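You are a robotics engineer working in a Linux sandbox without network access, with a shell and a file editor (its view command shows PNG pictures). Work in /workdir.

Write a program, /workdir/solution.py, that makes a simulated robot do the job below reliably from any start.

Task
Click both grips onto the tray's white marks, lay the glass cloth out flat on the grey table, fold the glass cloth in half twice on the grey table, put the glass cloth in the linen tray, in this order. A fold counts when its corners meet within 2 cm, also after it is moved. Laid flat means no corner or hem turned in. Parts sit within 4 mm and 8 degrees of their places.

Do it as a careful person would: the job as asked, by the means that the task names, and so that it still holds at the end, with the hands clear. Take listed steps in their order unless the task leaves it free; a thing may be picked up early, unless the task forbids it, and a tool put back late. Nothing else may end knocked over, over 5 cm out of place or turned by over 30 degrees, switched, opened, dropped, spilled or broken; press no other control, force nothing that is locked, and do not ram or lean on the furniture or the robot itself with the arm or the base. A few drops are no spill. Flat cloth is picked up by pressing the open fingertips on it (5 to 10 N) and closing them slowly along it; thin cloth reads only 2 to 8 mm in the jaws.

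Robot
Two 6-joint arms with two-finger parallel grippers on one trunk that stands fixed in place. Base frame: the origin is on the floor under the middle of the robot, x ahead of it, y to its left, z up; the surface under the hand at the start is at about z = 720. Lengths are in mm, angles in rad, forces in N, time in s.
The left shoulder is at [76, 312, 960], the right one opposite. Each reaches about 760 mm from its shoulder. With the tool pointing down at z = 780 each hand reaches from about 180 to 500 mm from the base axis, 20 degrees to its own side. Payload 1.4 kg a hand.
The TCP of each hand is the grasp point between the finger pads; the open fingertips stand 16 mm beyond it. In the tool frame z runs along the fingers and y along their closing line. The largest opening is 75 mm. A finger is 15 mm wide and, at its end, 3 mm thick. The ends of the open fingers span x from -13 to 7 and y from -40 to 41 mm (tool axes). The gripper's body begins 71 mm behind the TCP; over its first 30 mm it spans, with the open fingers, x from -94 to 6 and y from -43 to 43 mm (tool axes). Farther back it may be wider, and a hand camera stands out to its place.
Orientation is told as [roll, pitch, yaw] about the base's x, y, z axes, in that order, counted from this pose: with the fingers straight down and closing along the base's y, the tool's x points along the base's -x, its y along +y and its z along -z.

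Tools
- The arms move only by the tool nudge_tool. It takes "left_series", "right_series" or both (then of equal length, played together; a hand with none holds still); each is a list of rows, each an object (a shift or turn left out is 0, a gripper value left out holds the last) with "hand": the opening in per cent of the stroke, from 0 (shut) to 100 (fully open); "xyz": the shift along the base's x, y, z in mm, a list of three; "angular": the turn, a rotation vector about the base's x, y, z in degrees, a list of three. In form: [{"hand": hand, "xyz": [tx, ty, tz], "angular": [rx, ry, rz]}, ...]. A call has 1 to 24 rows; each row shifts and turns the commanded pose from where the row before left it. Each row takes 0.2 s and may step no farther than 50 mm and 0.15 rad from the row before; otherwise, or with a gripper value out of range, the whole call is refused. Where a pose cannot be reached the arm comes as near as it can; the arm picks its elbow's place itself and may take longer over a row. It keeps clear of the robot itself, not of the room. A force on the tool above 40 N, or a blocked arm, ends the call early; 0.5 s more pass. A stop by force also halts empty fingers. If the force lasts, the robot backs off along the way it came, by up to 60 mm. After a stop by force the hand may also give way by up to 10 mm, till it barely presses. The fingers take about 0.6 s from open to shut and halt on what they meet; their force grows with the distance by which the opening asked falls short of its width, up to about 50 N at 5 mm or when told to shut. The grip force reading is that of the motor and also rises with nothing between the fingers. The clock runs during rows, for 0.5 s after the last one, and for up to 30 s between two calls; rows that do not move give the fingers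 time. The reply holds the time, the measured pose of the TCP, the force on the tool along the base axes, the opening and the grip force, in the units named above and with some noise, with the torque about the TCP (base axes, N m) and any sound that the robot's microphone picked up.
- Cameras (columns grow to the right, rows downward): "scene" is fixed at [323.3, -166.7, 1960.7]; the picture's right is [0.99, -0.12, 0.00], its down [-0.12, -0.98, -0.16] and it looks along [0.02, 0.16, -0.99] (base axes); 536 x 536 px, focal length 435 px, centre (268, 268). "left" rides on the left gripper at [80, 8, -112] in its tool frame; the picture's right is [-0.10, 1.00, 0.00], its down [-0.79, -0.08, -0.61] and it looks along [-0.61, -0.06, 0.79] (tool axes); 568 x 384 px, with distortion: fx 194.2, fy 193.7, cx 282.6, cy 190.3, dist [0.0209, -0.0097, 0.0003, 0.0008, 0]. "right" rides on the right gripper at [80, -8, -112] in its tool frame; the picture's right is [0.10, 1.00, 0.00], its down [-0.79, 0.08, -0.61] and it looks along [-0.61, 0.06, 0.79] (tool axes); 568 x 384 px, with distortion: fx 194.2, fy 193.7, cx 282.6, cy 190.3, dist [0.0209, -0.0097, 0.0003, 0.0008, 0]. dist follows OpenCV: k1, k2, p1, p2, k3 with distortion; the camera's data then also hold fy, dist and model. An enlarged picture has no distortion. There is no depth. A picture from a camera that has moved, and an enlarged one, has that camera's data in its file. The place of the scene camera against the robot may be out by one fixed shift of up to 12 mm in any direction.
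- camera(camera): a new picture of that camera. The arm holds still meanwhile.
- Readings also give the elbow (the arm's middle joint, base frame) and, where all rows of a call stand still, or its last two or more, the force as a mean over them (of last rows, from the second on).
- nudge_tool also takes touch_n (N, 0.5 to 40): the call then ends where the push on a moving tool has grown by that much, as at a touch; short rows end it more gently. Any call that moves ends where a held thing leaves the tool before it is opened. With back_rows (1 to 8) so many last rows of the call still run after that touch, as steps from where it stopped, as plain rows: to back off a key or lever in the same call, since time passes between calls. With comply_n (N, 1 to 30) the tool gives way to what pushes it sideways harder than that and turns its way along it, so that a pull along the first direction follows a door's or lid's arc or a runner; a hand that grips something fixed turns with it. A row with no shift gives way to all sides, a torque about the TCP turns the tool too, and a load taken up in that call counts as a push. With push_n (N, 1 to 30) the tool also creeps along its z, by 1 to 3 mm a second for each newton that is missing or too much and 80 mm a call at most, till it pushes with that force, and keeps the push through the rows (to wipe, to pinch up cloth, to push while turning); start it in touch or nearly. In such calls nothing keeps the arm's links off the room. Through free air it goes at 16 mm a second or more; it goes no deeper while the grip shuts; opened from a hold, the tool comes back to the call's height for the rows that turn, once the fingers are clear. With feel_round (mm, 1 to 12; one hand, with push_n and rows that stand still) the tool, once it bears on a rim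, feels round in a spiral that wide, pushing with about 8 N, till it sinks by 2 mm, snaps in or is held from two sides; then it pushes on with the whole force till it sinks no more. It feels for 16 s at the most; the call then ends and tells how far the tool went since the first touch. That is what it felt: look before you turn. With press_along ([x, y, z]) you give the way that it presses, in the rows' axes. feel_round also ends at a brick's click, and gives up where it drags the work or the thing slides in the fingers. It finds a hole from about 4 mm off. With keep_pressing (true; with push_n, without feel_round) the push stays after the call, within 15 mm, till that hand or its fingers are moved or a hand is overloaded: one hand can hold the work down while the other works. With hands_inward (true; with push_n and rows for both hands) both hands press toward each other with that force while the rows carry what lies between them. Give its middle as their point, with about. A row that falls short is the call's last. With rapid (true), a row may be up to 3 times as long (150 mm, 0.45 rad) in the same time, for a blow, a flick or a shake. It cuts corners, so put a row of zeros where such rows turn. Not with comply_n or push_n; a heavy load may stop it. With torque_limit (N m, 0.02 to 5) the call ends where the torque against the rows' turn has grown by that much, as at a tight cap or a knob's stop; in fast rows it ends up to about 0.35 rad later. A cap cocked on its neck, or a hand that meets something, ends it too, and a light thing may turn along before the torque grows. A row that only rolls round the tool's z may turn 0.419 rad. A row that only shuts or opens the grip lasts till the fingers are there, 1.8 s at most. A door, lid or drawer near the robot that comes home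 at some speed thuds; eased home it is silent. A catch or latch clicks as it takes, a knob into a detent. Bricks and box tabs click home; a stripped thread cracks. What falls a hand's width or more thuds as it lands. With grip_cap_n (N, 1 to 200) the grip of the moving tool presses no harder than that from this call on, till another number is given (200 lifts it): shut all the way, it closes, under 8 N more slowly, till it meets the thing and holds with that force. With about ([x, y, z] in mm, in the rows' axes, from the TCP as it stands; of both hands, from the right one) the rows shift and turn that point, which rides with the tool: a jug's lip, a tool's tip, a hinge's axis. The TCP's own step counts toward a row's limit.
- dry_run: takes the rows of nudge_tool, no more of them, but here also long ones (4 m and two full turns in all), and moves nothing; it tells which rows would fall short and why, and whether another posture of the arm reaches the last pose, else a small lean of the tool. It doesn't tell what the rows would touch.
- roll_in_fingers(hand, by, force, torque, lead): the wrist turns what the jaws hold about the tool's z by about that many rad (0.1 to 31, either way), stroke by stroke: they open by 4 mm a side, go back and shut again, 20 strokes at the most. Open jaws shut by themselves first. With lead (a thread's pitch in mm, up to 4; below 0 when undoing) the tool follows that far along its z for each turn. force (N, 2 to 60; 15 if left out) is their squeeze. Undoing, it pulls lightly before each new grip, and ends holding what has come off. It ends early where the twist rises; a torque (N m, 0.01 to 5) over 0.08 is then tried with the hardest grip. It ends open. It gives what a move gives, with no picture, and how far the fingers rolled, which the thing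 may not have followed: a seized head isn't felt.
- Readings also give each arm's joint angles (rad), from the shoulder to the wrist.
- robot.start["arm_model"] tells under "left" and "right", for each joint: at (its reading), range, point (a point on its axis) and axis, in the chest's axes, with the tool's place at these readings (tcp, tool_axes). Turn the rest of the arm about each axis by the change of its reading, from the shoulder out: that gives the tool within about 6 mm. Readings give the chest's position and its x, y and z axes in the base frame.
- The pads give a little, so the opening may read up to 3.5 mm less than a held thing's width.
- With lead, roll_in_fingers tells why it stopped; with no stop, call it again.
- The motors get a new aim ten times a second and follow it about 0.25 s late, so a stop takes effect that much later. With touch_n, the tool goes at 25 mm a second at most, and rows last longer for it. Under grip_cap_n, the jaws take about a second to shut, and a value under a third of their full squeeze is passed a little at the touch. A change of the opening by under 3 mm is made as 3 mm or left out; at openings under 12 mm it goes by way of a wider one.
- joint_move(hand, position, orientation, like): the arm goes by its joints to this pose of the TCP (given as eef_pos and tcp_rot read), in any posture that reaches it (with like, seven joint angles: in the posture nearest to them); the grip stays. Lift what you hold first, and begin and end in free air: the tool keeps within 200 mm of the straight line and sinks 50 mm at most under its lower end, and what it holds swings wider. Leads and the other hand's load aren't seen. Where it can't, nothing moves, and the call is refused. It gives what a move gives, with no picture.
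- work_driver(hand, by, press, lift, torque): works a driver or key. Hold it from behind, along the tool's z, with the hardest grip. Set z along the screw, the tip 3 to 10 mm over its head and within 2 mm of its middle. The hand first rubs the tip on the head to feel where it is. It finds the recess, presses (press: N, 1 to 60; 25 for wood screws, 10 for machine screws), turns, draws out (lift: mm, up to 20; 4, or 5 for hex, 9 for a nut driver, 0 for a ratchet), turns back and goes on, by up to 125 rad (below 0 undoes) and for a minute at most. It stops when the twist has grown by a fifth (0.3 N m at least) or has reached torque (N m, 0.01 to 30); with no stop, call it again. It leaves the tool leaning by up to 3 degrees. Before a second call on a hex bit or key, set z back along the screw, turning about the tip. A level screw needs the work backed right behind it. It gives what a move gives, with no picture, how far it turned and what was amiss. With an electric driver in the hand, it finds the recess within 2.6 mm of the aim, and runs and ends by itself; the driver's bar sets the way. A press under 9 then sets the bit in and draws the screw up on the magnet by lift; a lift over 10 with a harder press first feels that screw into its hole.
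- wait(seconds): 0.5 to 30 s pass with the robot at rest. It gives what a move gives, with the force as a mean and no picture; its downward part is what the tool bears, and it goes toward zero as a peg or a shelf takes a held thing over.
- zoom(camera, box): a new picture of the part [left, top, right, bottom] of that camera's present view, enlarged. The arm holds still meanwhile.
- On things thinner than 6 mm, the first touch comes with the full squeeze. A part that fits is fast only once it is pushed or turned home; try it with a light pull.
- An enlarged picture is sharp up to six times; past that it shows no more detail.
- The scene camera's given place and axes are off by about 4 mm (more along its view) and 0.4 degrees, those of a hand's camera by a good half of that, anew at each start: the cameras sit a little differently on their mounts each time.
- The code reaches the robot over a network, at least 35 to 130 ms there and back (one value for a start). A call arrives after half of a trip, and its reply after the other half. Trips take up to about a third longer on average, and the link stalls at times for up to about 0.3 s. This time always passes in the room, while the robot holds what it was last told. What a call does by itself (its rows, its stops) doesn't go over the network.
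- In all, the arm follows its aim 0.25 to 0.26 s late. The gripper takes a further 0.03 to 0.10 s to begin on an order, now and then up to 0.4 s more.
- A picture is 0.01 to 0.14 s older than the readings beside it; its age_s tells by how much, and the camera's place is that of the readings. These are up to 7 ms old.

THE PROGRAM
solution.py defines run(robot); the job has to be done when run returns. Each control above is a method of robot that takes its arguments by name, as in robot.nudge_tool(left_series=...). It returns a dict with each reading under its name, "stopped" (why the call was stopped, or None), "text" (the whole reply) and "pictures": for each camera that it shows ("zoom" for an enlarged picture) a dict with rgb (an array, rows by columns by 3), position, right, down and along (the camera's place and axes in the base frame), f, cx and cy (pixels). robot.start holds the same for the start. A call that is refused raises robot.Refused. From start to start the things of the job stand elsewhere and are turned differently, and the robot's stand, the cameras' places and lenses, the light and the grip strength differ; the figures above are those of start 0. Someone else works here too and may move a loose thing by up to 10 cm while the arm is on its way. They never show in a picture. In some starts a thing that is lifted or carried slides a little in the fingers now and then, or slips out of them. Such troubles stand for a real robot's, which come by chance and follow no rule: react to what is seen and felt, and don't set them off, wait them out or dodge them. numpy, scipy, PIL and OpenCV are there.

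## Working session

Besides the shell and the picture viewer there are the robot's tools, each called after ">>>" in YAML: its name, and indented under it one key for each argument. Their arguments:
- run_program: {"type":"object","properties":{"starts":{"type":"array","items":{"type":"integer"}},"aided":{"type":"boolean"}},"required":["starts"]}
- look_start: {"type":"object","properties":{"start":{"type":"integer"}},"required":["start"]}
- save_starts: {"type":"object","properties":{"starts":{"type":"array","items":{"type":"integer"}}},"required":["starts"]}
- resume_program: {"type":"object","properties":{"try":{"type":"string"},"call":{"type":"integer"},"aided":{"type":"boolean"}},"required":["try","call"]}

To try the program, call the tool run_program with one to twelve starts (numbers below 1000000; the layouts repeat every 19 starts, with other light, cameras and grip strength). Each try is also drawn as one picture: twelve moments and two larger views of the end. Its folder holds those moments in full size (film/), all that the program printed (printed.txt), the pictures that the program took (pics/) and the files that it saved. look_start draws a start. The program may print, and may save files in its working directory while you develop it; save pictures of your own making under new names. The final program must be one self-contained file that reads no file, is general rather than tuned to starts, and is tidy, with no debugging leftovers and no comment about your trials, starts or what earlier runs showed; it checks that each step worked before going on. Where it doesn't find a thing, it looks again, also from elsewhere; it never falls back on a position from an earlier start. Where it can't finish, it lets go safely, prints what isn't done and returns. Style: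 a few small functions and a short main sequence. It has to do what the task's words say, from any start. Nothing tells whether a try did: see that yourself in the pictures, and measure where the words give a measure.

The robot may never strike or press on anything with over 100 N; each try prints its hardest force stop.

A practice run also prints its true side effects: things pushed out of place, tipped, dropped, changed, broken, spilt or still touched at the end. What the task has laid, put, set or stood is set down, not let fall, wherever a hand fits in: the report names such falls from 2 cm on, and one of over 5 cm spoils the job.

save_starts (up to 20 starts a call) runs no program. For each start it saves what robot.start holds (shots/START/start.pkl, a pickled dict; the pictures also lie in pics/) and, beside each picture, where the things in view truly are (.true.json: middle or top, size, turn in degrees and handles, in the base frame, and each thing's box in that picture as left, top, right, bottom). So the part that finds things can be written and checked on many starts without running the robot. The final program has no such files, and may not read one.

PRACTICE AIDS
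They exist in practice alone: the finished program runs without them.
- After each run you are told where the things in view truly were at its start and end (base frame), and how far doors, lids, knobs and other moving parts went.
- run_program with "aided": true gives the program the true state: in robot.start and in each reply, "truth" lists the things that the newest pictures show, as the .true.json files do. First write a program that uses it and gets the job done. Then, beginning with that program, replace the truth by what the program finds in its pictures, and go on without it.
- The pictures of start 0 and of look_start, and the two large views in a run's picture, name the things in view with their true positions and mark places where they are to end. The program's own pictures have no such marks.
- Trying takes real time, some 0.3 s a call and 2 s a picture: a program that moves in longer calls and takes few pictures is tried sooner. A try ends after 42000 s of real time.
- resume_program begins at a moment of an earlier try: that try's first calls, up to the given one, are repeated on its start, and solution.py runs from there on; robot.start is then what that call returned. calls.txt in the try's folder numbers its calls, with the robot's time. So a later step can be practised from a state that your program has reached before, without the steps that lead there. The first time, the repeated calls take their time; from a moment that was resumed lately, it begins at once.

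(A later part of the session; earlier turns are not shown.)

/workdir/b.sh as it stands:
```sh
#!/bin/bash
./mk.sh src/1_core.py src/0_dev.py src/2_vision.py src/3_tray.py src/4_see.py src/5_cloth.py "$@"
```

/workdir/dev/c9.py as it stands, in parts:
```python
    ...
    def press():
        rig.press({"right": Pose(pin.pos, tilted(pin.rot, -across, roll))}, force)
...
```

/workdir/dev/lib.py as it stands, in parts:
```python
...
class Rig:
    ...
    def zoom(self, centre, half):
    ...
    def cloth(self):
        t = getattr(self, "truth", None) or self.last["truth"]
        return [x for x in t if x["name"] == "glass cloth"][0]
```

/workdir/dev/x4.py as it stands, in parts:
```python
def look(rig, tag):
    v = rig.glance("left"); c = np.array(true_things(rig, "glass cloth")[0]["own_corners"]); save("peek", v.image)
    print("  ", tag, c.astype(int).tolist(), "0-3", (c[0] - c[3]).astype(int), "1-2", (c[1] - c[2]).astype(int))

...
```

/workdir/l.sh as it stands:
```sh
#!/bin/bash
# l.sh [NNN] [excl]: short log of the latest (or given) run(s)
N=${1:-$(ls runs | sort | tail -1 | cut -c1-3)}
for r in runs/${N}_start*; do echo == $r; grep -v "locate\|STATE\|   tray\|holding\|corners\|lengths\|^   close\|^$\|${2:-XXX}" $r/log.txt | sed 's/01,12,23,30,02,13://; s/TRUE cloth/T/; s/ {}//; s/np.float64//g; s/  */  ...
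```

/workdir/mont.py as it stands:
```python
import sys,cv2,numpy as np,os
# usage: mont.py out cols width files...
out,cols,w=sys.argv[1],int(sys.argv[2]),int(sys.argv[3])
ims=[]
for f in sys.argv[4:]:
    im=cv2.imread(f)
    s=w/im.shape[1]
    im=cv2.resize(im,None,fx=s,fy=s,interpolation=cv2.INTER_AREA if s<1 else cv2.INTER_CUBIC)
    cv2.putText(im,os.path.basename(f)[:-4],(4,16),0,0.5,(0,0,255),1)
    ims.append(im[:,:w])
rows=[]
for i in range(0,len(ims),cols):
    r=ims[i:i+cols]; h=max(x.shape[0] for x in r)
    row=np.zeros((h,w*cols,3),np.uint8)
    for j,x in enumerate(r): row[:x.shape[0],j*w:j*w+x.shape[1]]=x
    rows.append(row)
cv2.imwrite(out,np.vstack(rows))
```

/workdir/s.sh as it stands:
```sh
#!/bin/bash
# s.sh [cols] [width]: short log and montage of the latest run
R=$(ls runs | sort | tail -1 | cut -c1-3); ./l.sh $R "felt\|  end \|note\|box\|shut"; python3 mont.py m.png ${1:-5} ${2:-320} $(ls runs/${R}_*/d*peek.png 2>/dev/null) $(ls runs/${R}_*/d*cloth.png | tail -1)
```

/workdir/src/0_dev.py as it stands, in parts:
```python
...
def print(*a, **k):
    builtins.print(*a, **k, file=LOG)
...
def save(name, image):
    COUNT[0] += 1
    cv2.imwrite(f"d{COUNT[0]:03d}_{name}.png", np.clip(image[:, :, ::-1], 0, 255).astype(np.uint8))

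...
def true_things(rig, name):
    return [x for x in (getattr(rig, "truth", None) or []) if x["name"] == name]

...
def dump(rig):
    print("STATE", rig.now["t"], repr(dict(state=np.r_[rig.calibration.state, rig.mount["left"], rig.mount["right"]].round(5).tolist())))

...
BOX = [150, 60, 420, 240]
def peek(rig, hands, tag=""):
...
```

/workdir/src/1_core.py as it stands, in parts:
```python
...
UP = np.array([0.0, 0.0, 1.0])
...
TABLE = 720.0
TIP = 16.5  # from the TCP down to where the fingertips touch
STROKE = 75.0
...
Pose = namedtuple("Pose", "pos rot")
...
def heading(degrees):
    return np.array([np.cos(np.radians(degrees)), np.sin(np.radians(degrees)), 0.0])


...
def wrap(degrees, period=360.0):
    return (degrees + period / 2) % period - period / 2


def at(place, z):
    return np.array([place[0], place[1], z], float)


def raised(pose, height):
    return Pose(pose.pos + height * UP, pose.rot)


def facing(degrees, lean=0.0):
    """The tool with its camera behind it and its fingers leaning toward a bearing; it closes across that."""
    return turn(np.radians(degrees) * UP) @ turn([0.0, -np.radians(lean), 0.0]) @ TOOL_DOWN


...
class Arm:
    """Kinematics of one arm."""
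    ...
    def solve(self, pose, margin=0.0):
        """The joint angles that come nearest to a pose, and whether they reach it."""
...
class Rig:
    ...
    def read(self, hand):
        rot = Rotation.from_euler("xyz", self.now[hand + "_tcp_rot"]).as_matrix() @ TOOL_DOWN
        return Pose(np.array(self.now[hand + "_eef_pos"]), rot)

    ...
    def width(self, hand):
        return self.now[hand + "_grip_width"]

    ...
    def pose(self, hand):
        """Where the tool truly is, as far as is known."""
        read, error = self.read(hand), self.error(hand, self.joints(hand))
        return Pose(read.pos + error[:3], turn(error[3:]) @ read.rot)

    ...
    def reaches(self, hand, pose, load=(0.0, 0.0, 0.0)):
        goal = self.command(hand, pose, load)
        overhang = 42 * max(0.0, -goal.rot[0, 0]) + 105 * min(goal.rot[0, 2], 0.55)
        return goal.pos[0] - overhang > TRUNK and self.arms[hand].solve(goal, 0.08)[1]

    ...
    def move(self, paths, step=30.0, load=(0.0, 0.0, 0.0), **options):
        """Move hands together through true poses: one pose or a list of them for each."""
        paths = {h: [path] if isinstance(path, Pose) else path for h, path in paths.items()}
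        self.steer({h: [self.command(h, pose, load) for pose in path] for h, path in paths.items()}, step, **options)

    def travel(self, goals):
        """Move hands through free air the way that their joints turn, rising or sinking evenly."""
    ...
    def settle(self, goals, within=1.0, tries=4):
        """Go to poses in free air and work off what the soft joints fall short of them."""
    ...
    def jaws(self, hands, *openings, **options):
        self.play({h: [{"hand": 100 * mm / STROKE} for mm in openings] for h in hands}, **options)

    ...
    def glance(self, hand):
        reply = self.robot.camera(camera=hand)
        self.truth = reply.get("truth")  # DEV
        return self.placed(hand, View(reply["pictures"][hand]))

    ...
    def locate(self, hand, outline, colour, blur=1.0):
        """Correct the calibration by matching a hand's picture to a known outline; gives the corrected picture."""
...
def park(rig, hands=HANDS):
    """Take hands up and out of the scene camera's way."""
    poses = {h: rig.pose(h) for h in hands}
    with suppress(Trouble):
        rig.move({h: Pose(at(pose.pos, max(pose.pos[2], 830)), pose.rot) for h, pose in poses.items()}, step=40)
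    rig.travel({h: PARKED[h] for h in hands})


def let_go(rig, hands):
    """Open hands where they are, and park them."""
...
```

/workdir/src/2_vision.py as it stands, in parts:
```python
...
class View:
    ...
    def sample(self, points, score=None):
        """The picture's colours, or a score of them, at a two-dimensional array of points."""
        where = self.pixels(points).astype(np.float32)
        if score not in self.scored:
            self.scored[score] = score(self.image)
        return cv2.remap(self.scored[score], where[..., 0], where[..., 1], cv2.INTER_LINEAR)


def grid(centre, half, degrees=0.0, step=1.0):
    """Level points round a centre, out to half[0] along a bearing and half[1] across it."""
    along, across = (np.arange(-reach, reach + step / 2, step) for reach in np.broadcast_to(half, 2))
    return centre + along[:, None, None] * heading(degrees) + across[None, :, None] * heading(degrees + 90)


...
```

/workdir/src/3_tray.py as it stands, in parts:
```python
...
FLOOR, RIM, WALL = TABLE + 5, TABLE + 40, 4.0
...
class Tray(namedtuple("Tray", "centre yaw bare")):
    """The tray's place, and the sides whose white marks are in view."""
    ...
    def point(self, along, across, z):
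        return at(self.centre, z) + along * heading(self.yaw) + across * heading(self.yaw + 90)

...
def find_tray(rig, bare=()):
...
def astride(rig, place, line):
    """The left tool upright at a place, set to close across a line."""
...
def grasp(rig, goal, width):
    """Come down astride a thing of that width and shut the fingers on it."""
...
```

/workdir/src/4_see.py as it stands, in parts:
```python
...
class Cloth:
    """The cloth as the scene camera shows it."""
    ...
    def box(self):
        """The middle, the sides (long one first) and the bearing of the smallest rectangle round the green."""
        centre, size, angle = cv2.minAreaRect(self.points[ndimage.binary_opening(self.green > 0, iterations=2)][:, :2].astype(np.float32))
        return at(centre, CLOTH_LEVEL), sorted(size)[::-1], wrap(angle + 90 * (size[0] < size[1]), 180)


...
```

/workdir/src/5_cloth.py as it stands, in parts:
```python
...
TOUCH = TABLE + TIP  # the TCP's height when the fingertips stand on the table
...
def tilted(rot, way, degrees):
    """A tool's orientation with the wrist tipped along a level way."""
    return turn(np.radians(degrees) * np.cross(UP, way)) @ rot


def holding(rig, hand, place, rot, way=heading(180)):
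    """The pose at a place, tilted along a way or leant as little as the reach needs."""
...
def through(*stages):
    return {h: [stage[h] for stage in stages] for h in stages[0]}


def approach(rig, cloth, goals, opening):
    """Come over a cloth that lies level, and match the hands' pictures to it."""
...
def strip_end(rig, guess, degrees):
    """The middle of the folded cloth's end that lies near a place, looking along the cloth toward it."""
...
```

View /workdir/m.png

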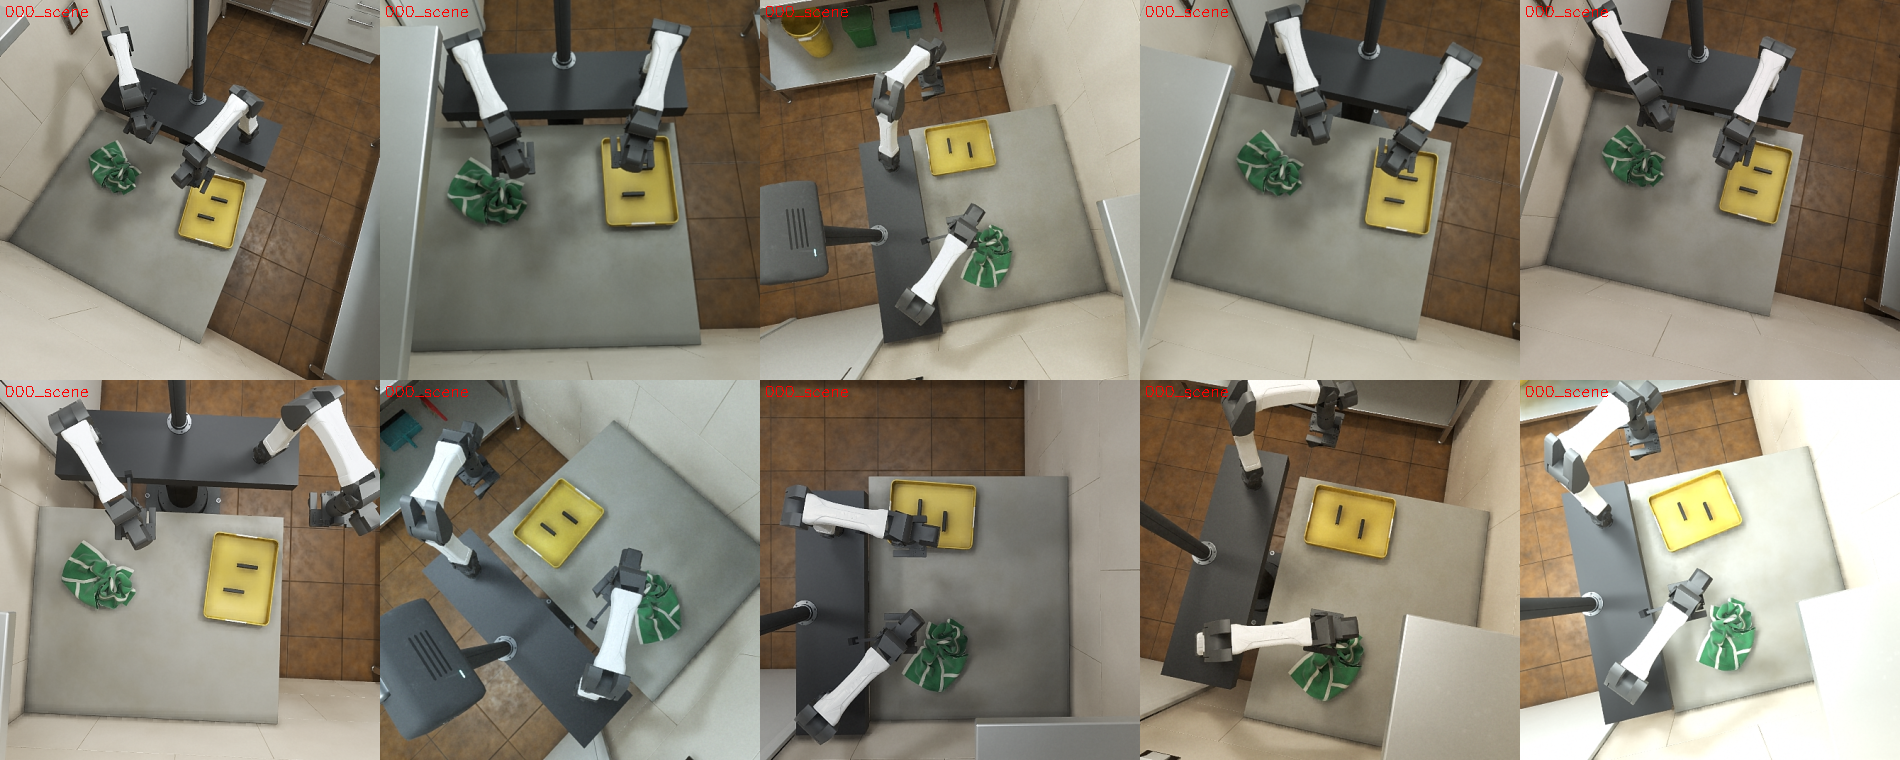

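```bash
cd /workdir && cat > dev/e2.py <<'EOF'
BOX[:] = [130, 50, 440, 260]
LANE = 340.0

def slide_tray(rig, tray, shift):
    goal = astride(rig, tray.point(-110, Tray.HALF[1] - WALL / 2, RIM + 4), tray.yaw)
    rig.jaws(["left"], 34)
    rig.travel({"left": raised(goal, 60)})
    rig.locate("left", tray.outline, yellowness)
    grasp(rig, goal, WALL)
    rig.move({"left": Pose(goal.pos + shift * heading(0), goal.rot)}, step=15)
    rig.settle({"left": Pose(goal.pos + shift * heading(0), goal.rot)}, within=4, tries=2)
    let_go(rig, ["left"])

def left_edge(rig, tray):
    points = grid(at((LANE, tray.centre[1] + 160), TABLE), (60, 90), step=0.5)
    view = rig.look(points[120, 180], 100)
    colours = np.median(view.sample(points), axis=0)
    light = colours[:, 2]
    floor = light < (np.median(light[:40]) + np.median(light[-40:])) / 2
    edge = points[0, floor.argmax(), 1]
    print("   edge", edge, colours[::40].round().tolist())
    return edge

def to_edge(rig, cloth, edge, over=26, back=75):
    centre, size, line = cloth.box()
    line = wrap(line - 90, 180)
    way = heading(line + 90)
    end = strip_end(rig, centre + size[0] / 2 * way, line + 90)
    start = holding(rig, "left", at(end - back * way, TOUCH + 4), facing(line - 30, 10))
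    approach(rig, cloth, {"left": start}, 20)
    rig.settle({"left": raised(start, 8)}, within=2, tries=2)
    rig.move({"left": raised(start, 1)}, step=8)
    rig.press({"left": start}, 6)
    offset = (end - rig.pose("left").pos) @ way
    path = [holding(rig, "left", at((LANE, y), TOUCH + 4), facing(-30, 10)) for y in (start.pos[1] + 90, (start.pos[1] + edge) / 2, edge + over - offset)]
    rig.move({"left": path}, step=15, load=6 * UP)
    for _ in range(3):
        miss = at(path[-1].pos - rig.pose("left").pos, 0)
        print("   miss", miss)
        if abs(miss[1]) < 2: break
        rig.trim["left"][:3] += 0.8 * miss
        rig.move({"left": path[-1]}, step=8, load=6 * UP)
    peek(rig, ["left"], "slid")
    rig.move({"left": [raised(rig.pose("left"), height) for height in (0, 45)]}, step=12)
    park(rig, ["left"])

def take_over_edge(rig, cloth, tray, edge, tilt=65, gap=6, low=28):
    centre, size, line = cloth.box()
    print("   packet", centre, size, line)
    rot = tilted(facing(0), heading(90), tilt)
    def jaw(out, height, opening=70.0):
        return {"left": Pose(np.array([centre[0] - 5, edge + out, TABLE + height]) - TIP * rot[:, 2] - (opening / 2 + 1.5) * rot[:, 1], rot)}
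    print("   reach", [rig.reaches("left", jaw(*k)["left"]) for k in ((45, 40), (45, -low), (gap, -low))])
    rig.jaws(["left"], 70)
    rig.travel(jaw(45, 60))
    rig.locate("left", tray.outline, yellowness)
    rig.move(jaw(45, 0))
    rig.locate("left", cloth.outline, greenness, blur=2)
    peek(rig, ["left"], "out")
    rig.settle(jaw(40, -low), within=2, tries=2)
    rig.settle(jaw(gap, -low), within=1.5)
    peek(rig, ["left"], "under")
    rig.move(through(jaw(gap + 3, -10), jaw(gap + 3, 6)), step=8)
    peek(rig, ["left"], "up")
    rig.move(jaw(gap - 5, 4), step=8)
    openings = (50, 30, 12)
    with suppress(Trouble):
        rig.move(through(*(jaw(gap - 5, 4, o) for o in openings)), openings=openings)
    rig.jaws(["left"], 0)
    peek(rig, ["left"], f"shut {rig.width('left')}")

def carry(rig, tray, line=0, last=85):
    start, way = rig.pose("left").pos, heading(line + 90)

    def carried(place, degrees, tilt=-15):
        ahead = heading(degrees + 90)
        return holding(rig, "left", place, tilted(facing(degrees), ahead, tilt), ahead)

    def over(along, height, tilt=-15):
        return carried(tray.point(along, 0, FLOOR + TIP + height), tray.yaw - 90, tilt)

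    rig.move({"left": [carried(start - 12 * way + 35 * UP, line, 20), carried(start - 45 * way + 110 * UP, line)]}, step=20)
    peek(rig, ["left"], "110")
    rig.move({"left": [carried(at(start - 110 * way, TOUCH + 200), line - 5), carried(at(start - 150 * way, TOUCH + 295), line - 45),
                       over(last - 215, 295)]}, step=20)
    peek(rig, ["left"], "hang")
    rig.move({"left": [over(last - 217, 220), over(last - 177, 185), over(last - 59, 85)]}, step=14)
    peek(rig, ["left"], "85")
    rig.move({"left": [over(last - 15, 40), over(last, 22, -10)]}, step=14)
    peek(rig, ["left"], "low")
    rig.move({"left": [over(last + opening / 2, 22, -10) for opening in (14, 26)]}, openings=(14, 26))
    rig.move({"left": [over(last + 15, 45), over(last + 15, 90)]}, step=15)
    park(rig)

def first(rig):
    tray = find_tray(rig)
    shift = LANE + 100 - min(tray.point(-170, side * 125, 0)[0] for side in (-1, 1))
    slide_tray(rig, tray, shift)
    tray = find_tray(rig)
    edge = left_edge(rig, tray)
    dump(rig)
    to_edge(rig, Cloth(rig), edge)
    dump(rig)
    second(rig)

def second(rig, **k):
    tray = find_tray(rig)
    take_over_edge(rig, Cloth(rig), tray, left_edge(rig, tray), **k)
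    dump(rig)
    carry(rig, tray)
EOF
./x4.py e2 "first" 110_start41:7
```

```text
110_start41 resume at ['432', '425.2', 's', 'nudge_tool']
built
```

>>> resume_program:
  try: "110_start41"
  call: 432
  aided: true

```text
start 41: the program ran to its end; ended at 477 s after 56 calls; force stops 0; side effects: none; picture: runs/150_start41/film.png
truly, at the start (base frame, mm): linen tray middle [454.0, 299.0, 740.0], turned -93.0 degrees; tray grip middle [405.0, 321.0, 736.0], turned -93.0 degrees; tray grip middle [503.0, 276.0, 736.0], turned -93.0 degrees; glass cloth middle [489.0, -218.0, 738.0], its own corners [[434.0, -104.0, 721.0], [576.0, -128.0, 721.0], [482.0, -250.0, 743.0], [325.0, -310.0, 722.0]], 30% lying open; grey table top [597.0, -11.0, 720.0], turned -90.0 degrees; linen tray top [454.0, 299.0, 725.0], turned -3.0 degrees
truly, at the end (base frame, mm): linen tray middle [598.0, 300.0, 740.0], turned -94.0 degrees; tray grip middle [436.0, 312.0, 759.0], turned -94.0 degrees; tray grip middle [761.0, 288.0, 759.0], turned -94.0 degrees; glass cloth middle [342.0, 381.0, 722.0], its own corners [[259.0, 498.0, 708.0], [262.0, 493.0, 705.0], [271.0, 496.0, 718.0], [266.0, 497.0, 711.0]], 25% lying open; grey table top [597.0, -11.0, 720.0], turned -90.0 degrees; linen tray top [598.0, 300.0, 725.0], turned -4.0 degrees
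FAILED Trouble('a place is out of reach')
```

```bash
cd /workdir && ./s.sh 4 400
```

```text
== runs/150_start41
 edge 490.874350680632 [[143.0, 143.0, 142.0], [143.0, 142.0, 141.0], [148.0, 148.0, 147.0], [152.0, 152.0, 151.0], [167.0, 167.0, 170.0], [175.0, 175.0, 178.0], [130.0, 104.0, 81.0], [126.0, 99.0, 79
 T [[338, 91, 723], [342, 89, 721], [351, 84, 726], [345, 87, 724]] 0.26 740.0 [ 4.9 11.4 7. 8.1 15.1 4.7]
 miss [6.4 8.5 0. ]
 miss [4.6 2.5 0. ]
 miss [3.2 0.7 0. ]
 peek slid [[337, 443, 737]] c0 [255 495 717] 0-3 [-8 1 -2] 1-2 [ -9 0 -10] 0-1 [-4 4 4] 3-2 [-5 3 -4]
 T [[259, 498, 708], [262, 493, 705], [271, 496, 718], [266, 497, 711]] 0.25 734.0 [ 6.6 16.1 8.7 7.7 15.7 8.2]
 edge 530.869475187186 [[57.0, 113.0, 80.0], [57.0, 114.0, 80.0], [59.0, 117.0, 83.0], [60.0, 120.0, 85.0], [65.0, 130.0, 93.0], [76.0, 146.0, 107.0], [81.0, 160.0, 119.0], [127.0, 99.0, 79.0], [121.0
 packet [343.8 394.5 722. ] [245.54116821289062, 156.41453552246094] 88.99491119384766
 reach [False, False, False]
e 236, in travel
 self.move(paths, step=48)
 ~~~~~~~~~^^^^^^^^^^^^^^^^
 File "solution.py", line 222, in move
 self.steer({h: [self.command(h, pose, load) for pose in path] for h, path in paths.items()}, step, **options)
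 ~~~~~~~~~~^^^^^^^^^^^^^^^^^^^^^^^^^^^^^^^^^^^^^^^^^^^^^^^^^^^^^^^^^^^^^^^^^^^^^^^^^^^^^^^^^^^^^^^^^^^^^^^^^^^
 File "solution.py", line 217, in steer
 self.play(rows, **options)
 ~~~~~~~~~^^^^^^^^^^^^^^^^^
 File "solution.py", line 205, in play
 raise Trouble(self.now["stopped"] or "a place is out of reach")
<run_path>.Trouble: a place is out of reach
 T [[259, 498, 708], [262, 493, 705], [271, 496, 718], [266, 497, 711]] 0.25 734.0 [ 6.6 16.1 8.7 7.7 15.7 8.2]
```

View /workdir/m.png

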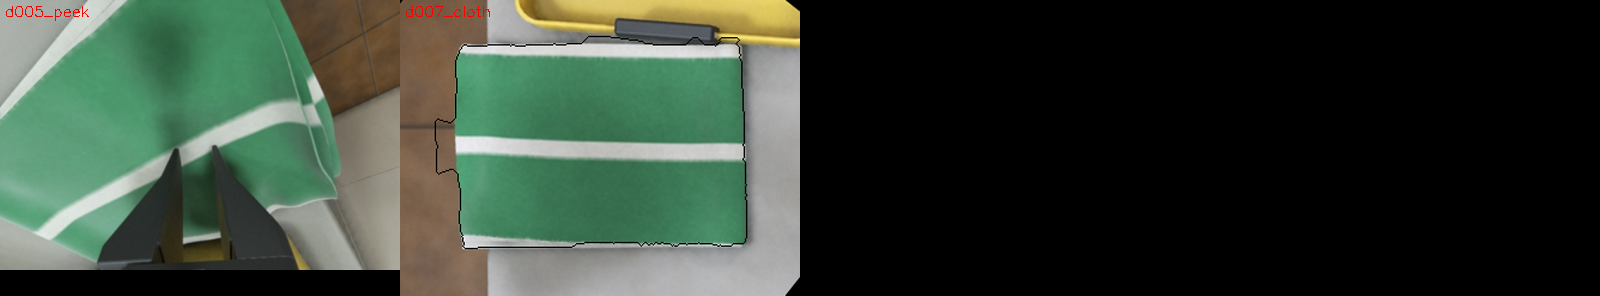

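```bash
cd /workdir; sed -n 1,25p dev/reach3.py; cat > dev/reach4.py <<'EOF'
import pickle, numpy as np
exec(open('src/1_core.py').read()); exec(open('src/2_vision.py').read()); exec(open('src/4_see.py').read()); exec(open('src/5_cloth.py').read())
st = pickle.load(open('shots/41/start.pkl','rb'))
arm = Arm(st['arm_model']['left'], np.array(st['chest position']))
print(arm.low, arm.high)
for x in (300, 335):
  for edge in (380, 450, 490, 545):
    out = []
    for tilt in (40, 45, 50, 55, 60, 65, 75):
        res = []
        for lean in (0, 10, 20):
            ok = True
            for o, h in ((40, -28), (5, -28), (40, 30)):
                rot = tilted(facing(0, lean), heading(90), tilt)
                p = np.array([x, edge + o, TABLE + h]) - TIP * rot[:, 2] - 36 * rot[:, 1]
                j, r = arm.solve(Pose(p, rot), 0.08); ok &= r
                if lean == 0 and o == 5: jj = j
            res.append('Y' if ok else '.')
        out.append(f"{tilt}:{''.join(res)}")
    print(x, edge, *out, jj.round(2))
EOF
python3 dev/reach4.py
```

```text
import pickle, sys, numpy as np
src = open("solution.py").read()
ns = {"__name__": "__main__"}; exec(src, ns); globals().update({k: v for k, v in ns.items() if not k.startswith("__")})
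class R: start = pickle.load(open("shots/41/start.pkl", "rb"))
rig = Rig(R)
arm = rig.arms["left"]
for deg in (90, -90, 0):
  for z, xs in ((1020, (250, 290, 330, 370, 450, 550, 630)), (900, (300, 400, 500)), (780, (300, 400, 500, 560, 620))):
    for y in (220, 370):
        row = []
        for x in xs:
            ok = lambda t, f: f(Pose(np.array([x, y, z], float), tilted(facing(deg), heading(deg + 90), t)))
            ts = [t for t in range(-60, 65, 5) if ok(t, lambda p: arm.solve(p, 0.08)[1])]
            tr = [t for t in range(-60, 65, 5) if ok(t, lambda p: rig.reaches("left", p))]
            f = lambda ts: f"{min(ts)}..{max(ts)}" if ts else "-"
            row.append(f"{x}:{f(ts)}({f(tr)})")
        print(deg, z, y, " ".join(row))
[-2.6 -1.5  0.  -1.5  0.  -2.1] [3.  2.1 3.1 1.5 3.1 2.1]
300 380 40:YYY 45:YYY 50:YYY 55:YYY 60:.YY 65:..Y 75:... [-0.7  1.5  1.2  1.5  0.8 -1.3]
300 450 40:YYY 45:YYY 50:.YY 55:..Y 60:... 65:... 75:... [-0.8  1.9  0.4  1.5  0.9 -1.3]
300 490 40:YYY 45:.YY 50:..Y 55:... 60:... 65:... 75:... [-0.9  2.   0.4  1.5  0.9 -1.4]
300 545 40:..Y 45:... 50:... 55:... 60:... 65:... 75:... [-1.   2.   0.4  1.5  1.  -1.4]
335 380 40:YYY 45:YYY 50:YYY 55:YYY 60:.YY 65:..Y 75:... [-0.7  1.6  0.9  1.5  0.7 -1.2]
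335 450 40:YYY 45:YYY 50:.YY 55:..Y 60:... 65:... 75:... [-0.8  2.   0.4  1.5  0.8 -1.3]
335 490 40:.YY 45:.YY 50:..Y 55:... 60:... 65:... 75:... [-0.8  2.   0.4  1.5  0.9 -1.3]
335 545 40:..Y 45:... 50:... 55:... 60:... 65:... 75:... [-0.9  2.   0.4  1.5  0.9 -1.4]
```

```bash
cd /workdir && cat > dev/reach4.py <<'EOF'
import pickle, numpy as np
exec(open('src/1_core.py').read()); exec(open('src/2_vision.py').read()); exec(open('src/4_see.py').read()); exec(open('src/5_cloth.py').read())
st = pickle.load(open('shots/41/start.pkl','rb'))
arm = Arm(st['arm_model']['left'], np.array(st['chest position']))
for x in (335,):
  for edge in (380, 450, 490, 545, 560):
    out = []
    for tilt in (40, 50, 60, 70, 80):
        res = []
        for lean in (0, 10, 20, 30, 40, 50, 60):
            ok = True
            for o, h in ((40, -28), (5, -28), (40, 30)):
                rot = tilted(facing(0, lean), heading(90), tilt)
                p = np.array([x, edge + o, TABLE + h]) - TIP * rot[:, 2] - 36 * rot[:, 1]
                j, r = arm.solve(Pose(p, rot), 0.08); ok &= r
            res.append('Y' if ok else '.')
        out.append(f"{tilt}:{''.join(res)}")
    print(x, edge, *out)
rot = tilted(facing(0, 45), heading(90), 65); p = np.array([335, 550, TABLE - 28]) - TIP * rot[:, 2] - 36 * rot[:, 1]
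print(p, arm.solve(Pose(p, rot))[0].round(2), "camera", p + rot @ [94, 0, -112], "body", p + rot @ [-94, 43, -71], p + rot @ [-94, -43, -71], p + rot @ [-94, 43, -101])
EOF
python3 dev/reach4.py; python3 - <<'EOF'
import json,glob
out=set()
for s in range(0,60):
    try: t=json.load(open(f'/workdir/shots/{s}/pics/000_scene.true.json'))
    except Exception as e: continue
    t=t if isinstance(t,list) else t.get('things',t)
    tab=[x for x in t if x['name']=='grey table'][0]; tr=[x for x in t if x['name']=='linen tray' and 'centre' in x][0]
    out.add((tuple(tab.get('top',tab.get('centre'))), tuple(tab['size']), tab['yaw'], tuple(tr['centre'][:2]), tr['yaw']+90))
for o in sorted(out): print(o)
EOF
```

```text
335 380 40:YYYYYYY 50:YYYYYYY 60:.YYYYYY 70:...YYYY 80:....YY.
335 450 40:YYYYYYY 50:.YYYYYY 60:...YYYY 70:....YYY 80:.......
335 490 40:.YYYYYY 50:..YYYYY 60:....YYY 70:.....YY 80:.......
335 545 40:..YYYYY 50:....YYY 60:.....YY 70:......Y 80:.......
335 560 40:..YYYYY 50:....YYY 60:.....YY 70:....... 80:.......
[323.3 545.4 729.6] [-1.1  1.4  1.1  1.4  0.4 -1.1] camera [177.7 556.9 734.9] body [339.6 669.3 739.9] [339.6 632.9 817.8] [318.4 688.5 748.9]
((547.0, -61.0, 720.0), (950.0, 780.0), -90.0, (390.0, 259.0), 1.0)
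((547.0, -11.0, 720.0), (950.0, 780.0), -90.0, (392.0, 298.0), 4.0)
((547.0, -11.0, 720.0), (950.0, 780.0), -90.0, (392.0, 319.0), -1.0)
((547.0, -11.0, 720.0), (950.0, 780.0), -90.0, (405.0, 291.0), 10.0)
((547.0, 39.0, 720.0), (950.0, 780.0), -90.0, (392.0, 369.0), -1.0)
((547.0, 39.0, 720.0), (950.0, 780.0), -90.0, (394.0, 358.0), -4.0)
((547.0, 39.0, 720.0), (950.0, 780.0), -90.0, (397.0, 372.0), -1.0)
((547.0, 39.0, 720.0), (950.0, 780.0), -90.0, (400.0, 364.0), -4.0)
((547.0, 39.0, 720.0), (950.0, 780.0), -90.0, (401.0, 353.0), -2.0)
((597.0, -61.0, 720.0), (950.0, 780.0), -90.0, (440.0, 248.0), -1.0)
((597.0, -61.0, 720.0), (950.0, 780.0), -90.0, (442.0, 255.0), 1.0)
((597.0, -61.0, 720.0), (950.0, 780.0), -90.0, (442.0, 261.0), 0.0)
((597.0, -61.0, 720.0), (950.0, 780.0), -90.0, (442.0, 273.0), 0.0)
((597.0, -61.0, 720.0), (950.0, 780.0), -90.0, (446.0, 254.0), 3.0)
((597.0, -61.0, 720.0), (950.0, 780.0), -90.0, (447.0, 250.0), -9.0)
((597.0, -61.0, 720.0), (950.0, 780.0), -90.0, (449.0, 234.0), 6.0)
((597.0, -11.0, 720.0), (950.0, 780.0), -90.0, (454.0, 299.0), -3.0)
((647.0, -111.0, 720.0), (950.0, 780.0), -90.0, (505.0, 218.0), -2.0)
((647.0, -61.0, 720.0), (950.0, 780.0), -90.0, (499.0, 259.0), -5.0)
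```

```bash
cd /workdir && python3 - <<'EOF'
s=open('dev/e2.py').read()
a=s.index("def take_over_edge"); b=s.index("def carry")
s=s[:a]+'''def take_over_edge(rig, cloth, tray, edge, tilt=50, yaw=15):
    centre, size, line = cloth.box()
    print("   packet", centre, size, line)
    def jaw(out, height, opening=STROKE):
        return {"left": Pose(np.array([centre[0] - 5, edge + out, TABLE + height]) - TIP * rot[:, 2] - (opening / 2 + 1.5) * rot[:, 1], rot)}
    for lean in (10, 15, 20, 25, 30):
        rot = tilted(facing(yaw, lean), heading(90 + yaw), tilt)
        if all(rig.reaches("left", jaw(*k)["left"]) for k in ((50, 50), (50, -35), (10, -35))): break
    print("   lean", lean)
    rig.jaws(["left"], STROKE)
    rig.travel(jaw(50, 50))
    rig.locate("left", tray.outline, yellowness)
    rig.move(jaw(50, -5))
    rig.locate("left", tray.outline, yellowness)
    peek(rig, ["left"], "out")
    rig.settle(jaw(45, -33), within=2, tries=2)
    rig.settle(jaw(11, -33), within=1.5)
    peek(rig, ["left"], "under")
    rig.move(through(jaw(15, -15), jaw(10, 3)), step=8)
    peek(rig, ["left"], "up")
    openings = (55, 35, 14)
    with suppress(Trouble):
        rig.move(through(*(jaw(8, 3, o) for o in openings)), openings=openings)
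    rig.jaws(["left"], 0)
    peek(rig, ["left"], f"shut {rig.width('left')}")

'''+s[b:]
s=s.replace("    second(rig)\n","    second(rig, edge)\n").replace("def second(rig, **k):","def second(rig, edge, **k):").replace("tray, left_edge(rig, tray), **k","tray, edge, **k").replace("LANE + 100","LANE + 108")
open('dev/e2.py','w').write(s)
EOF
./x4.py e2 "lambda rig: second(rig, 490.9)" 150_start41:2
```

```text
150_start41 resume at ['475', '468.7', 's', 'nudge_tool']
built
```

>>> resume_program:
  try: "150_start41"
  call: 475
  aided: true

```text
start 41: the program ran to its end; ended at 505 s after 43 calls; force stops 0; side effects: none; picture: runs/151_start41/film.png
truly, at the start (base frame, mm): linen tray middle [454.0, 299.0, 740.0], turned -93.0 degrees; tray grip middle [405.0, 321.0, 736.0], turned -93.0 degrees; tray grip middle [503.0, 276.0, 736.0], turned -93.0 degrees; glass cloth middle [489.0, -218.0, 738.0], its own corners [[434.0, -104.0, 721.0], [576.0, -128.0, 721.0], [482.0, -250.0, 743.0], [325.0, -310.0, 722.0]], 30% lying open; grey table top [597.0, -11.0, 720.0], turned -90.0 degrees; linen tray top [454.0, 299.0, 725.0], turned -3.0 degrees
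truly, at the end (base frame, mm): linen tray middle [598.0, 300.0, 740.0], turned -94.0 degrees; tray grip middle [436.0, 312.0, 759.0], turned -94.0 degrees; tray grip middle [761.0, 288.0, 759.0], turned -94.0 degrees; glass cloth middle [608.0, 324.0, 733.0], its own corners [[743.0, 370.0, 726.0], [692.0, 320.0, 726.0], [658.0, 266.0, 733.0], [733.0, 371.0, 747.0]], 24% lying open; grey table top [597.0, -11.0, 720.0], turned -90.0 degrees; linen tray top [598.0, 300.0, 725.0], turned -4.0 degrees
```

```bash
cd /workdir && ./s.sh 5 360
```

```text
== runs/151_start41
 T [[259, 498, 708], [262, 493, 705], [271, 496, 718], [266, 497, 711]] 0.25 734.0 [ 6.6 16.1 8.7 7.7 15.7 8.2]
 packet [343.8 394.5 722. ] [245.55870056152344, 156.41453552246094] 88.99491119384766
 lean 10
 peek out [[339, 528, 759]] c0 [259 498 708] 0-3 [-7 1 -3] 1-2 [ -9 -3 -13] 0-1 [-3 5 3] 3-2 [-5 1 -7]
 peek under [[340, 488, 726]] c0 [259 498 708] 0-3 [-7 1 -3] 1-2 [ -9 -3 -13] 0-1 [-3 5 3] 3-2 [-5 1 -7]
 peek up [[340, 489, 762]] c0 [260 502 724] 0-3 [-7 1 -2] 1-2 [ -8 3 -12] 0-1 [-3 2 7] 3-2 [-4 4 -3]
 peek 110 [[336, 458, 851]] c0 [262 426 873] 0-3 [-13 17 4] 1-2 [ -7 62 -21] 0-1 [ -9 -46 24] 3-2 [-3 -1 -1]
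 peek hang [[470, 328, 1036]] c0 [ 433 374 1050] 0-3 [12 60 23] 1-2 [72 70 -2] 0-1 [-60 -1 16] 3-2 [ 0 9 -9]
 peek 85 [[627, 319, 827]] c0 [600 368 848] 0-3 [14 75 33] 1-2 [ 60 27 -46] 0-1 [-47 61 69] 3-2 [ -1 13 -10]
 peek low [[681, 316, 763]] c0 [702 364 794] 0-3 [45 0 16] 1-2 [ 22 44 -26] 0-1 [15 46 68] 3-2 [-8 90 26]
 T [[743, 370, 726], [692, 320, 726], [658, 266, 733], [733, 371, 747]] 0.24 761.0 [ 71.4 64.2 129.8 23.3 134.5 68.7]
```

View /workdir/m.png

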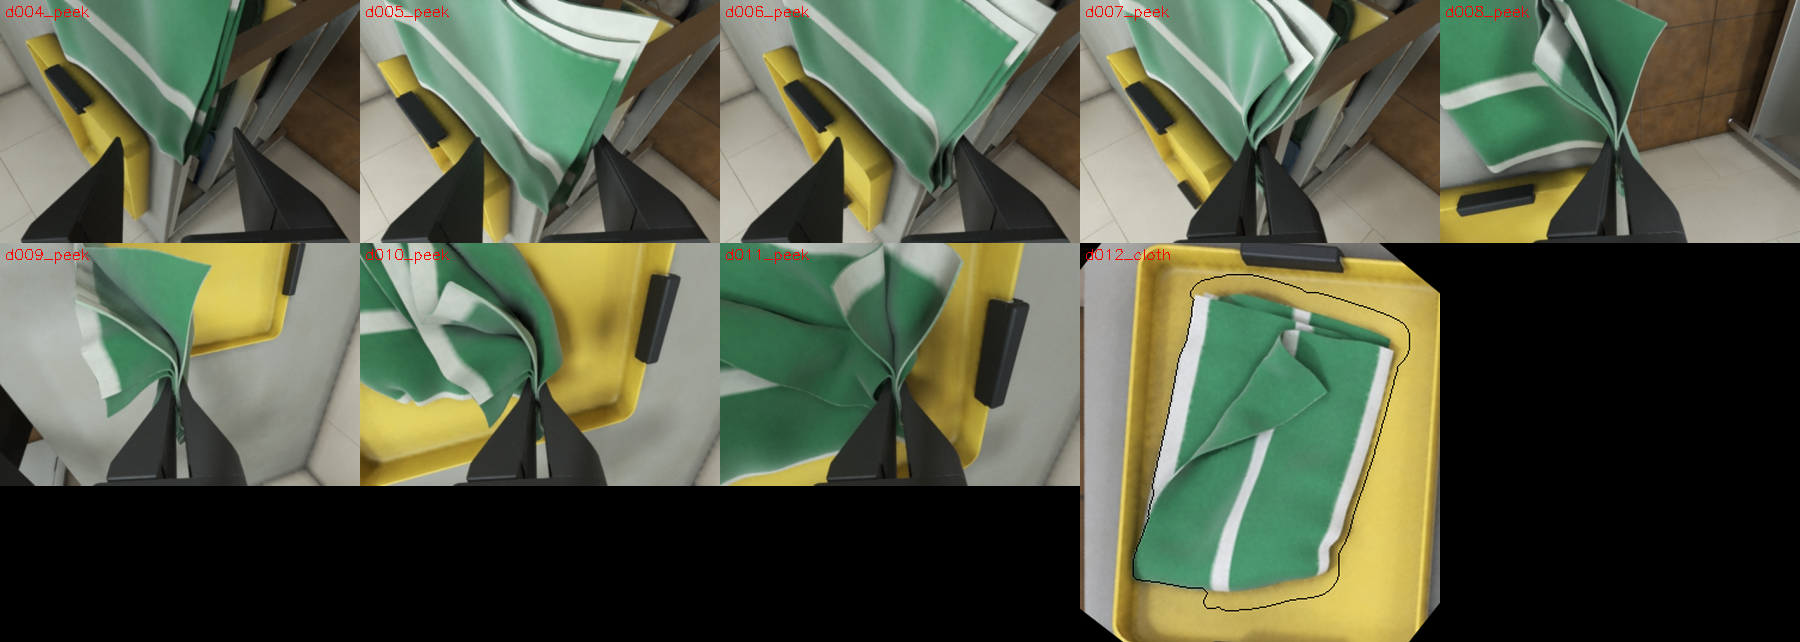

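```bash
cd /workdir; python3 - <<'EOF'
s=open('dev/e2.py').read()
a=s.index("def carry"); b=s.index("def first")
s=s[:a]+'''def wings(rig, tag, degrees):
    save("peek", rig.robot.zoom(camera="left", box=[100, 20, 470, 280])["pictures"]["zoom"]["rgb"])
    rig.glance("left"); c = np.array(true_things(rig, "glass cloth")[0]["own_corners"])[[1, 0, 3, 2]]
    axes = np.c_[heading(degrees + 90), heading(degrees), UP]
    print("   wings", tag, "fwd,side,up", ((c - rig.read("left").pos) @ axes).round().astype(int).tolist())

def carry(rig, tray, line=0, last=85, tilts=(20, 10, 0, -15, -15, -15, -10), extra=0):
    start, way = rig.pose("left").pos, heading(line + 90)
    hem = heading(line) @ rig.pose("left").rot
    lean = np.degrees(np.arctan2(hem[2], -hem[0])) + extra
    print("   lean", lean)

    def carried(place, degrees, tilt):
        ahead = heading(degrees + 90)
        return holding(rig, "left", place, tilted(facing(degrees, lean), ahead, tilt), ahead)

    def over(along, height, tilt):
        return carried(tray.point(along, 0, FLOOR + TIP + height), tray.yaw - 90, tilt)

    wings(rig, "start", line)
    rig.move({"left": [carried(start - 12 * way + 35 * UP, line, 30), carried(start - 45 * way + 110 * UP, line, tilts[0])]}, step=20)
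    wings(rig, "110", line)
    rig.move({"left": [carried(at(start - 110 * way, TOUCH + 200), line - 5, tilts[1])]}, step=20)
    wings(rig, "200", line)
    rig.move({"left": [carried(at(start - 150 * way, TOUCH + 295), line - 45, tilts[2]), over(last - 215, 295, tilts[2])]}, step=20)
    wings(rig, "hang", tray.yaw - 90)
    rig.move({"left": [over(last - 217, 220, tilts[3]), over(last - 177, 185, tilts[3])]}, step=14)
    wings(rig, "185", tray.yaw - 90)
    rig.move({"left": [over(last - 59, 85, tilts[4])]}, step=14)
    wings(rig, "85", tray.yaw - 90)
    rig.move({"left": [over(last - 15, 40, tilts[5])]}, step=14)
    wings(rig, "40", tray.yaw - 90)
    rig.move({"left": [over(last, 22, tilts[6])]}, step=14)
    wings(rig, "low", tray.yaw - 90)
    rig.move({"left": [over(last + opening / 2, 22, tilts[6]) for opening in (14, 26)]}, openings=(14, 26))
    rig.move({"left": [over(last + 15, 45, tilts[6]), over(last + 15, 90, tilts[6])]}, step=15)
    park(rig)

T41 = Tray(np.array([602.0, 325.0]), -4.0, ())
'''+s[b:]
open('dev/e2.py','w').write(s)
EOF
grep "  tray" runs/151_start41/log.txt; ./x4.py e2 "lambda rig: carry(rig, T41)" 151_start41:1
```

```text
   tray [599.2 318.4] -4.05 [([598.0, 300.0, 740.0], -4.0)]
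151_start41 resume at ['498', '481.6', 's', 'nudge_tool']
built
```

```bash
cd /workdir && sed -i 's/602.0, 325.0/599.2, 318.4/' dev/e2.py && ./x4.py e2 "lambda rig: carry(rig, T41)" 151_start41:1
```

```text
151_start41 resume at ['498', '481.6', 's', 'nudge_tool']
built
```

>>> resume_program:
  try: "151_start41"
  call: 498
  aided: true

```text
start 41: the program ran to its end; ended at 508 s after 30 calls; force stops 0; side effects: none; picture: runs/152_start41/film.png
truly, at the start (base frame, mm): linen tray middle [454.0, 299.0, 740.0], turned -93.0 degrees; tray grip middle [405.0, 321.0, 736.0], turned -93.0 degrees; tray grip middle [503.0, 276.0, 736.0], turned -93.0 degrees; glass cloth middle [489.0, -218.0, 738.0], its own corners [[434.0, -104.0, 721.0], [576.0, -128.0, 721.0], [482.0, -250.0, 743.0], [325.0, -310.0, 722.0]], 30% lying open; grey table top [597.0, -11.0, 720.0], turned -90.0 degrees; linen tray top [454.0, 299.0, 725.0], turned -3.0 degrees
truly, at the end (base frame, mm): linen tray middle [598.0, 300.0, 740.0], turned -94.0 degrees; tray grip middle [436.0, 312.0, 759.0], turned -94.0 degrees; tray grip middle [761.0, 288.0, 759.0], turned -94.0 degrees; glass cloth middle [606.0, 300.0, 729.0], its own corners [[734.0, 376.0, 726.0], [683.0, 299.0, 726.0], [717.0, 366.0, 734.0], [718.0, 370.0, 730.0]], 26% lying open; grey table top [597.0, -11.0, 720.0], turned -90.0 degrees; linen tray top [598.0, 300.0, 725.0], turned -4.0 degrees
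```

```bash
cd /workdir && ./s.sh 5 360
```

```text
== runs/152_start41
 lean 22.022321710056563
 wings start fwd,side,up [[10, -60, -18], [12, -65, -10], [10, -56, -4], [5, -53, 3]]
 wings 110 fwd,side,up [[26, -8, -55], [32, -58, -21], [11, -66, -5], [5, -62, -4]]
 wings 200 fwd,side,up [[33, 12, -48], [53, -32, -23], [29, -61, -6], [13, -63, -5]]
 wings hang fwd,side,up [[41, -5, -47], [-7, -83, -8], [-32, -70, -9], [-31, -66, -8]]
 wings 185 fwd,side,up [[39, -8, -48], [-10, -84, -8], [-33, -71, -10], [-33, -67, -7]]
 wings 85 fwd,side,up [[24, -7, -59], [2, -87, -5], [-22, -78, -9], [-29, -73, -9]]
 wings 40 fwd,side,up [[16, -9, -60], [26, -79, 2], [-10, -81, -8], [-13, -76, -8]]
 wings low fwd,side,up [[2, -10, -44], [29, -77, 4], [-21, -76, -5], [-27, -72, -8]]
 T [[734, 376, 726], [683, 299, 726], [717, 366, 734], [718, 370, 730]] 0.26 745.0 [92.4 75.6 5.7 17.5 21.3 79.3]
```

View /workdir/m.png

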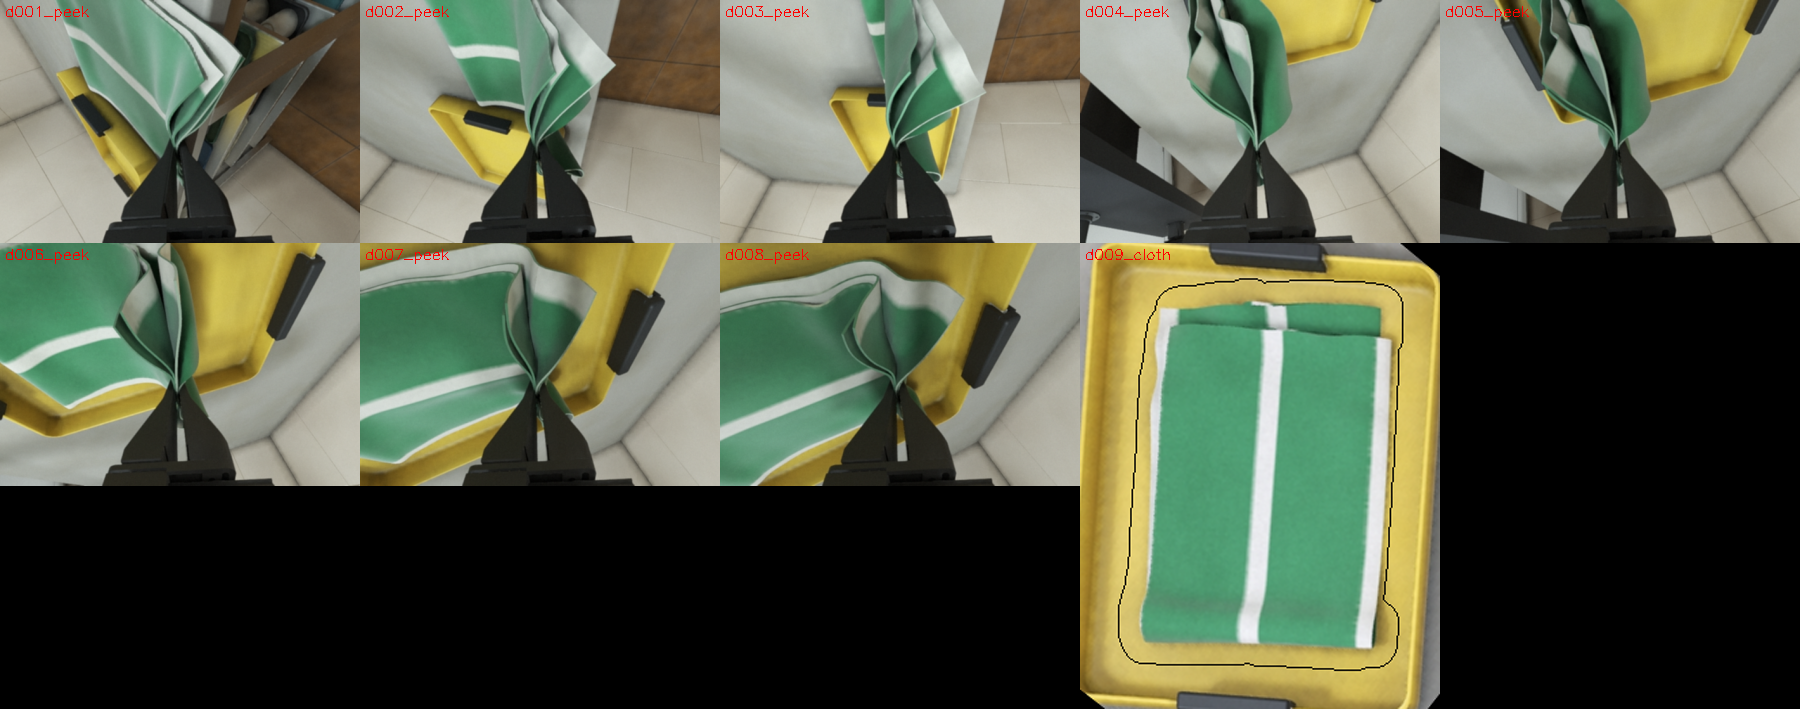

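```bash
cd /workdir; python3 - <<'EOF'
s=open('dev/e2.py').read()
s=s.replace("def take_over_edge(rig, cloth, tray, edge, tilt=50, yaw=15):","def take_over_edge(rig, cloth, tray, edge, tilt=50, yaw=15, aside=-24):").replace("centre[0] - 5,","centre[0] + aside,")
a=s.index("def carry"); b=s.index("T41 =")
s=s[:a]+'''def carry(rig, tray, line=0, last=105, tilt=-8, extra=0, across=22):
    start, way = rig.pose("left").pos, heading(line + 90)
    hem = heading(line) @ rig.pose("left").rot
    lean = np.degrees(np.arctan2(hem[2], -hem[0])) + extra
    print("   lean", lean)

    def carried(place, degrees, tilt=tilt):
        ahead = heading(degrees + 90)
        return holding(rig, "left", place, tilted(facing(degrees, lean), ahead, tilt), ahead)

    def over(along, height):
        return carried(tray.point(along, across, FLOOR + TIP + height), tray.yaw - 90)

    rig.move({"left": [carried(start - 18 * way + 14 * UP, line, 20), carried(start - 36 * way + 25 * UP, line)]}, step=15)
    wings(rig, "25", line)
    rig.move({"left": [carried(start - 90 * way + 110 * UP, line)]}, step=20)
    wings(rig, "110", line)
    rig.move({"left": [carried(at(start - 160 * way, TOUCH + 200), line), carried(at(start - 180 * way, TOUCH + 295), line - 30), over(-130, 295), over(-142, 245)]}, step=20)
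    wings(rig, "hang", tray.yaw - 90); peek(rig, [], "hang")
    rig.move({"left": [over(-100, 218), over(-45, 185)]}, step=14)
    wings(rig, "185", tray.yaw - 90)
    rig.move({"left": [over(last - 55, 90)]}, step=14)
    wings(rig, "90", tray.yaw - 90); peek(rig, [], "90")
    rig.move({"left": [over(last - 12, 40)]}, step=14)
    wings(rig, "40", tray.yaw - 90)
    rig.move({"left": [over(last, 18)]}, step=14)
    rig.move({"left": [over(last + opening / 2, 18) for opening in (14, 26)]}, openings=(14, 26))
    wings(rig, "open", tray.yaw - 90)
    rig.move({"left": [over(last + 35, 18), over(last + 38, 45), over(last + 30, 90)]}, step=15)
    park(rig)

'''+s[b:]
open('dev/e2.py','w').write(s)
EOF
./x4.py e2 "lambda rig: second(rig, 490.9)" 150_start41:2
```

```text
150_start41 resume at ['475', '468.7', 's', 'nudge_tool']
built
```

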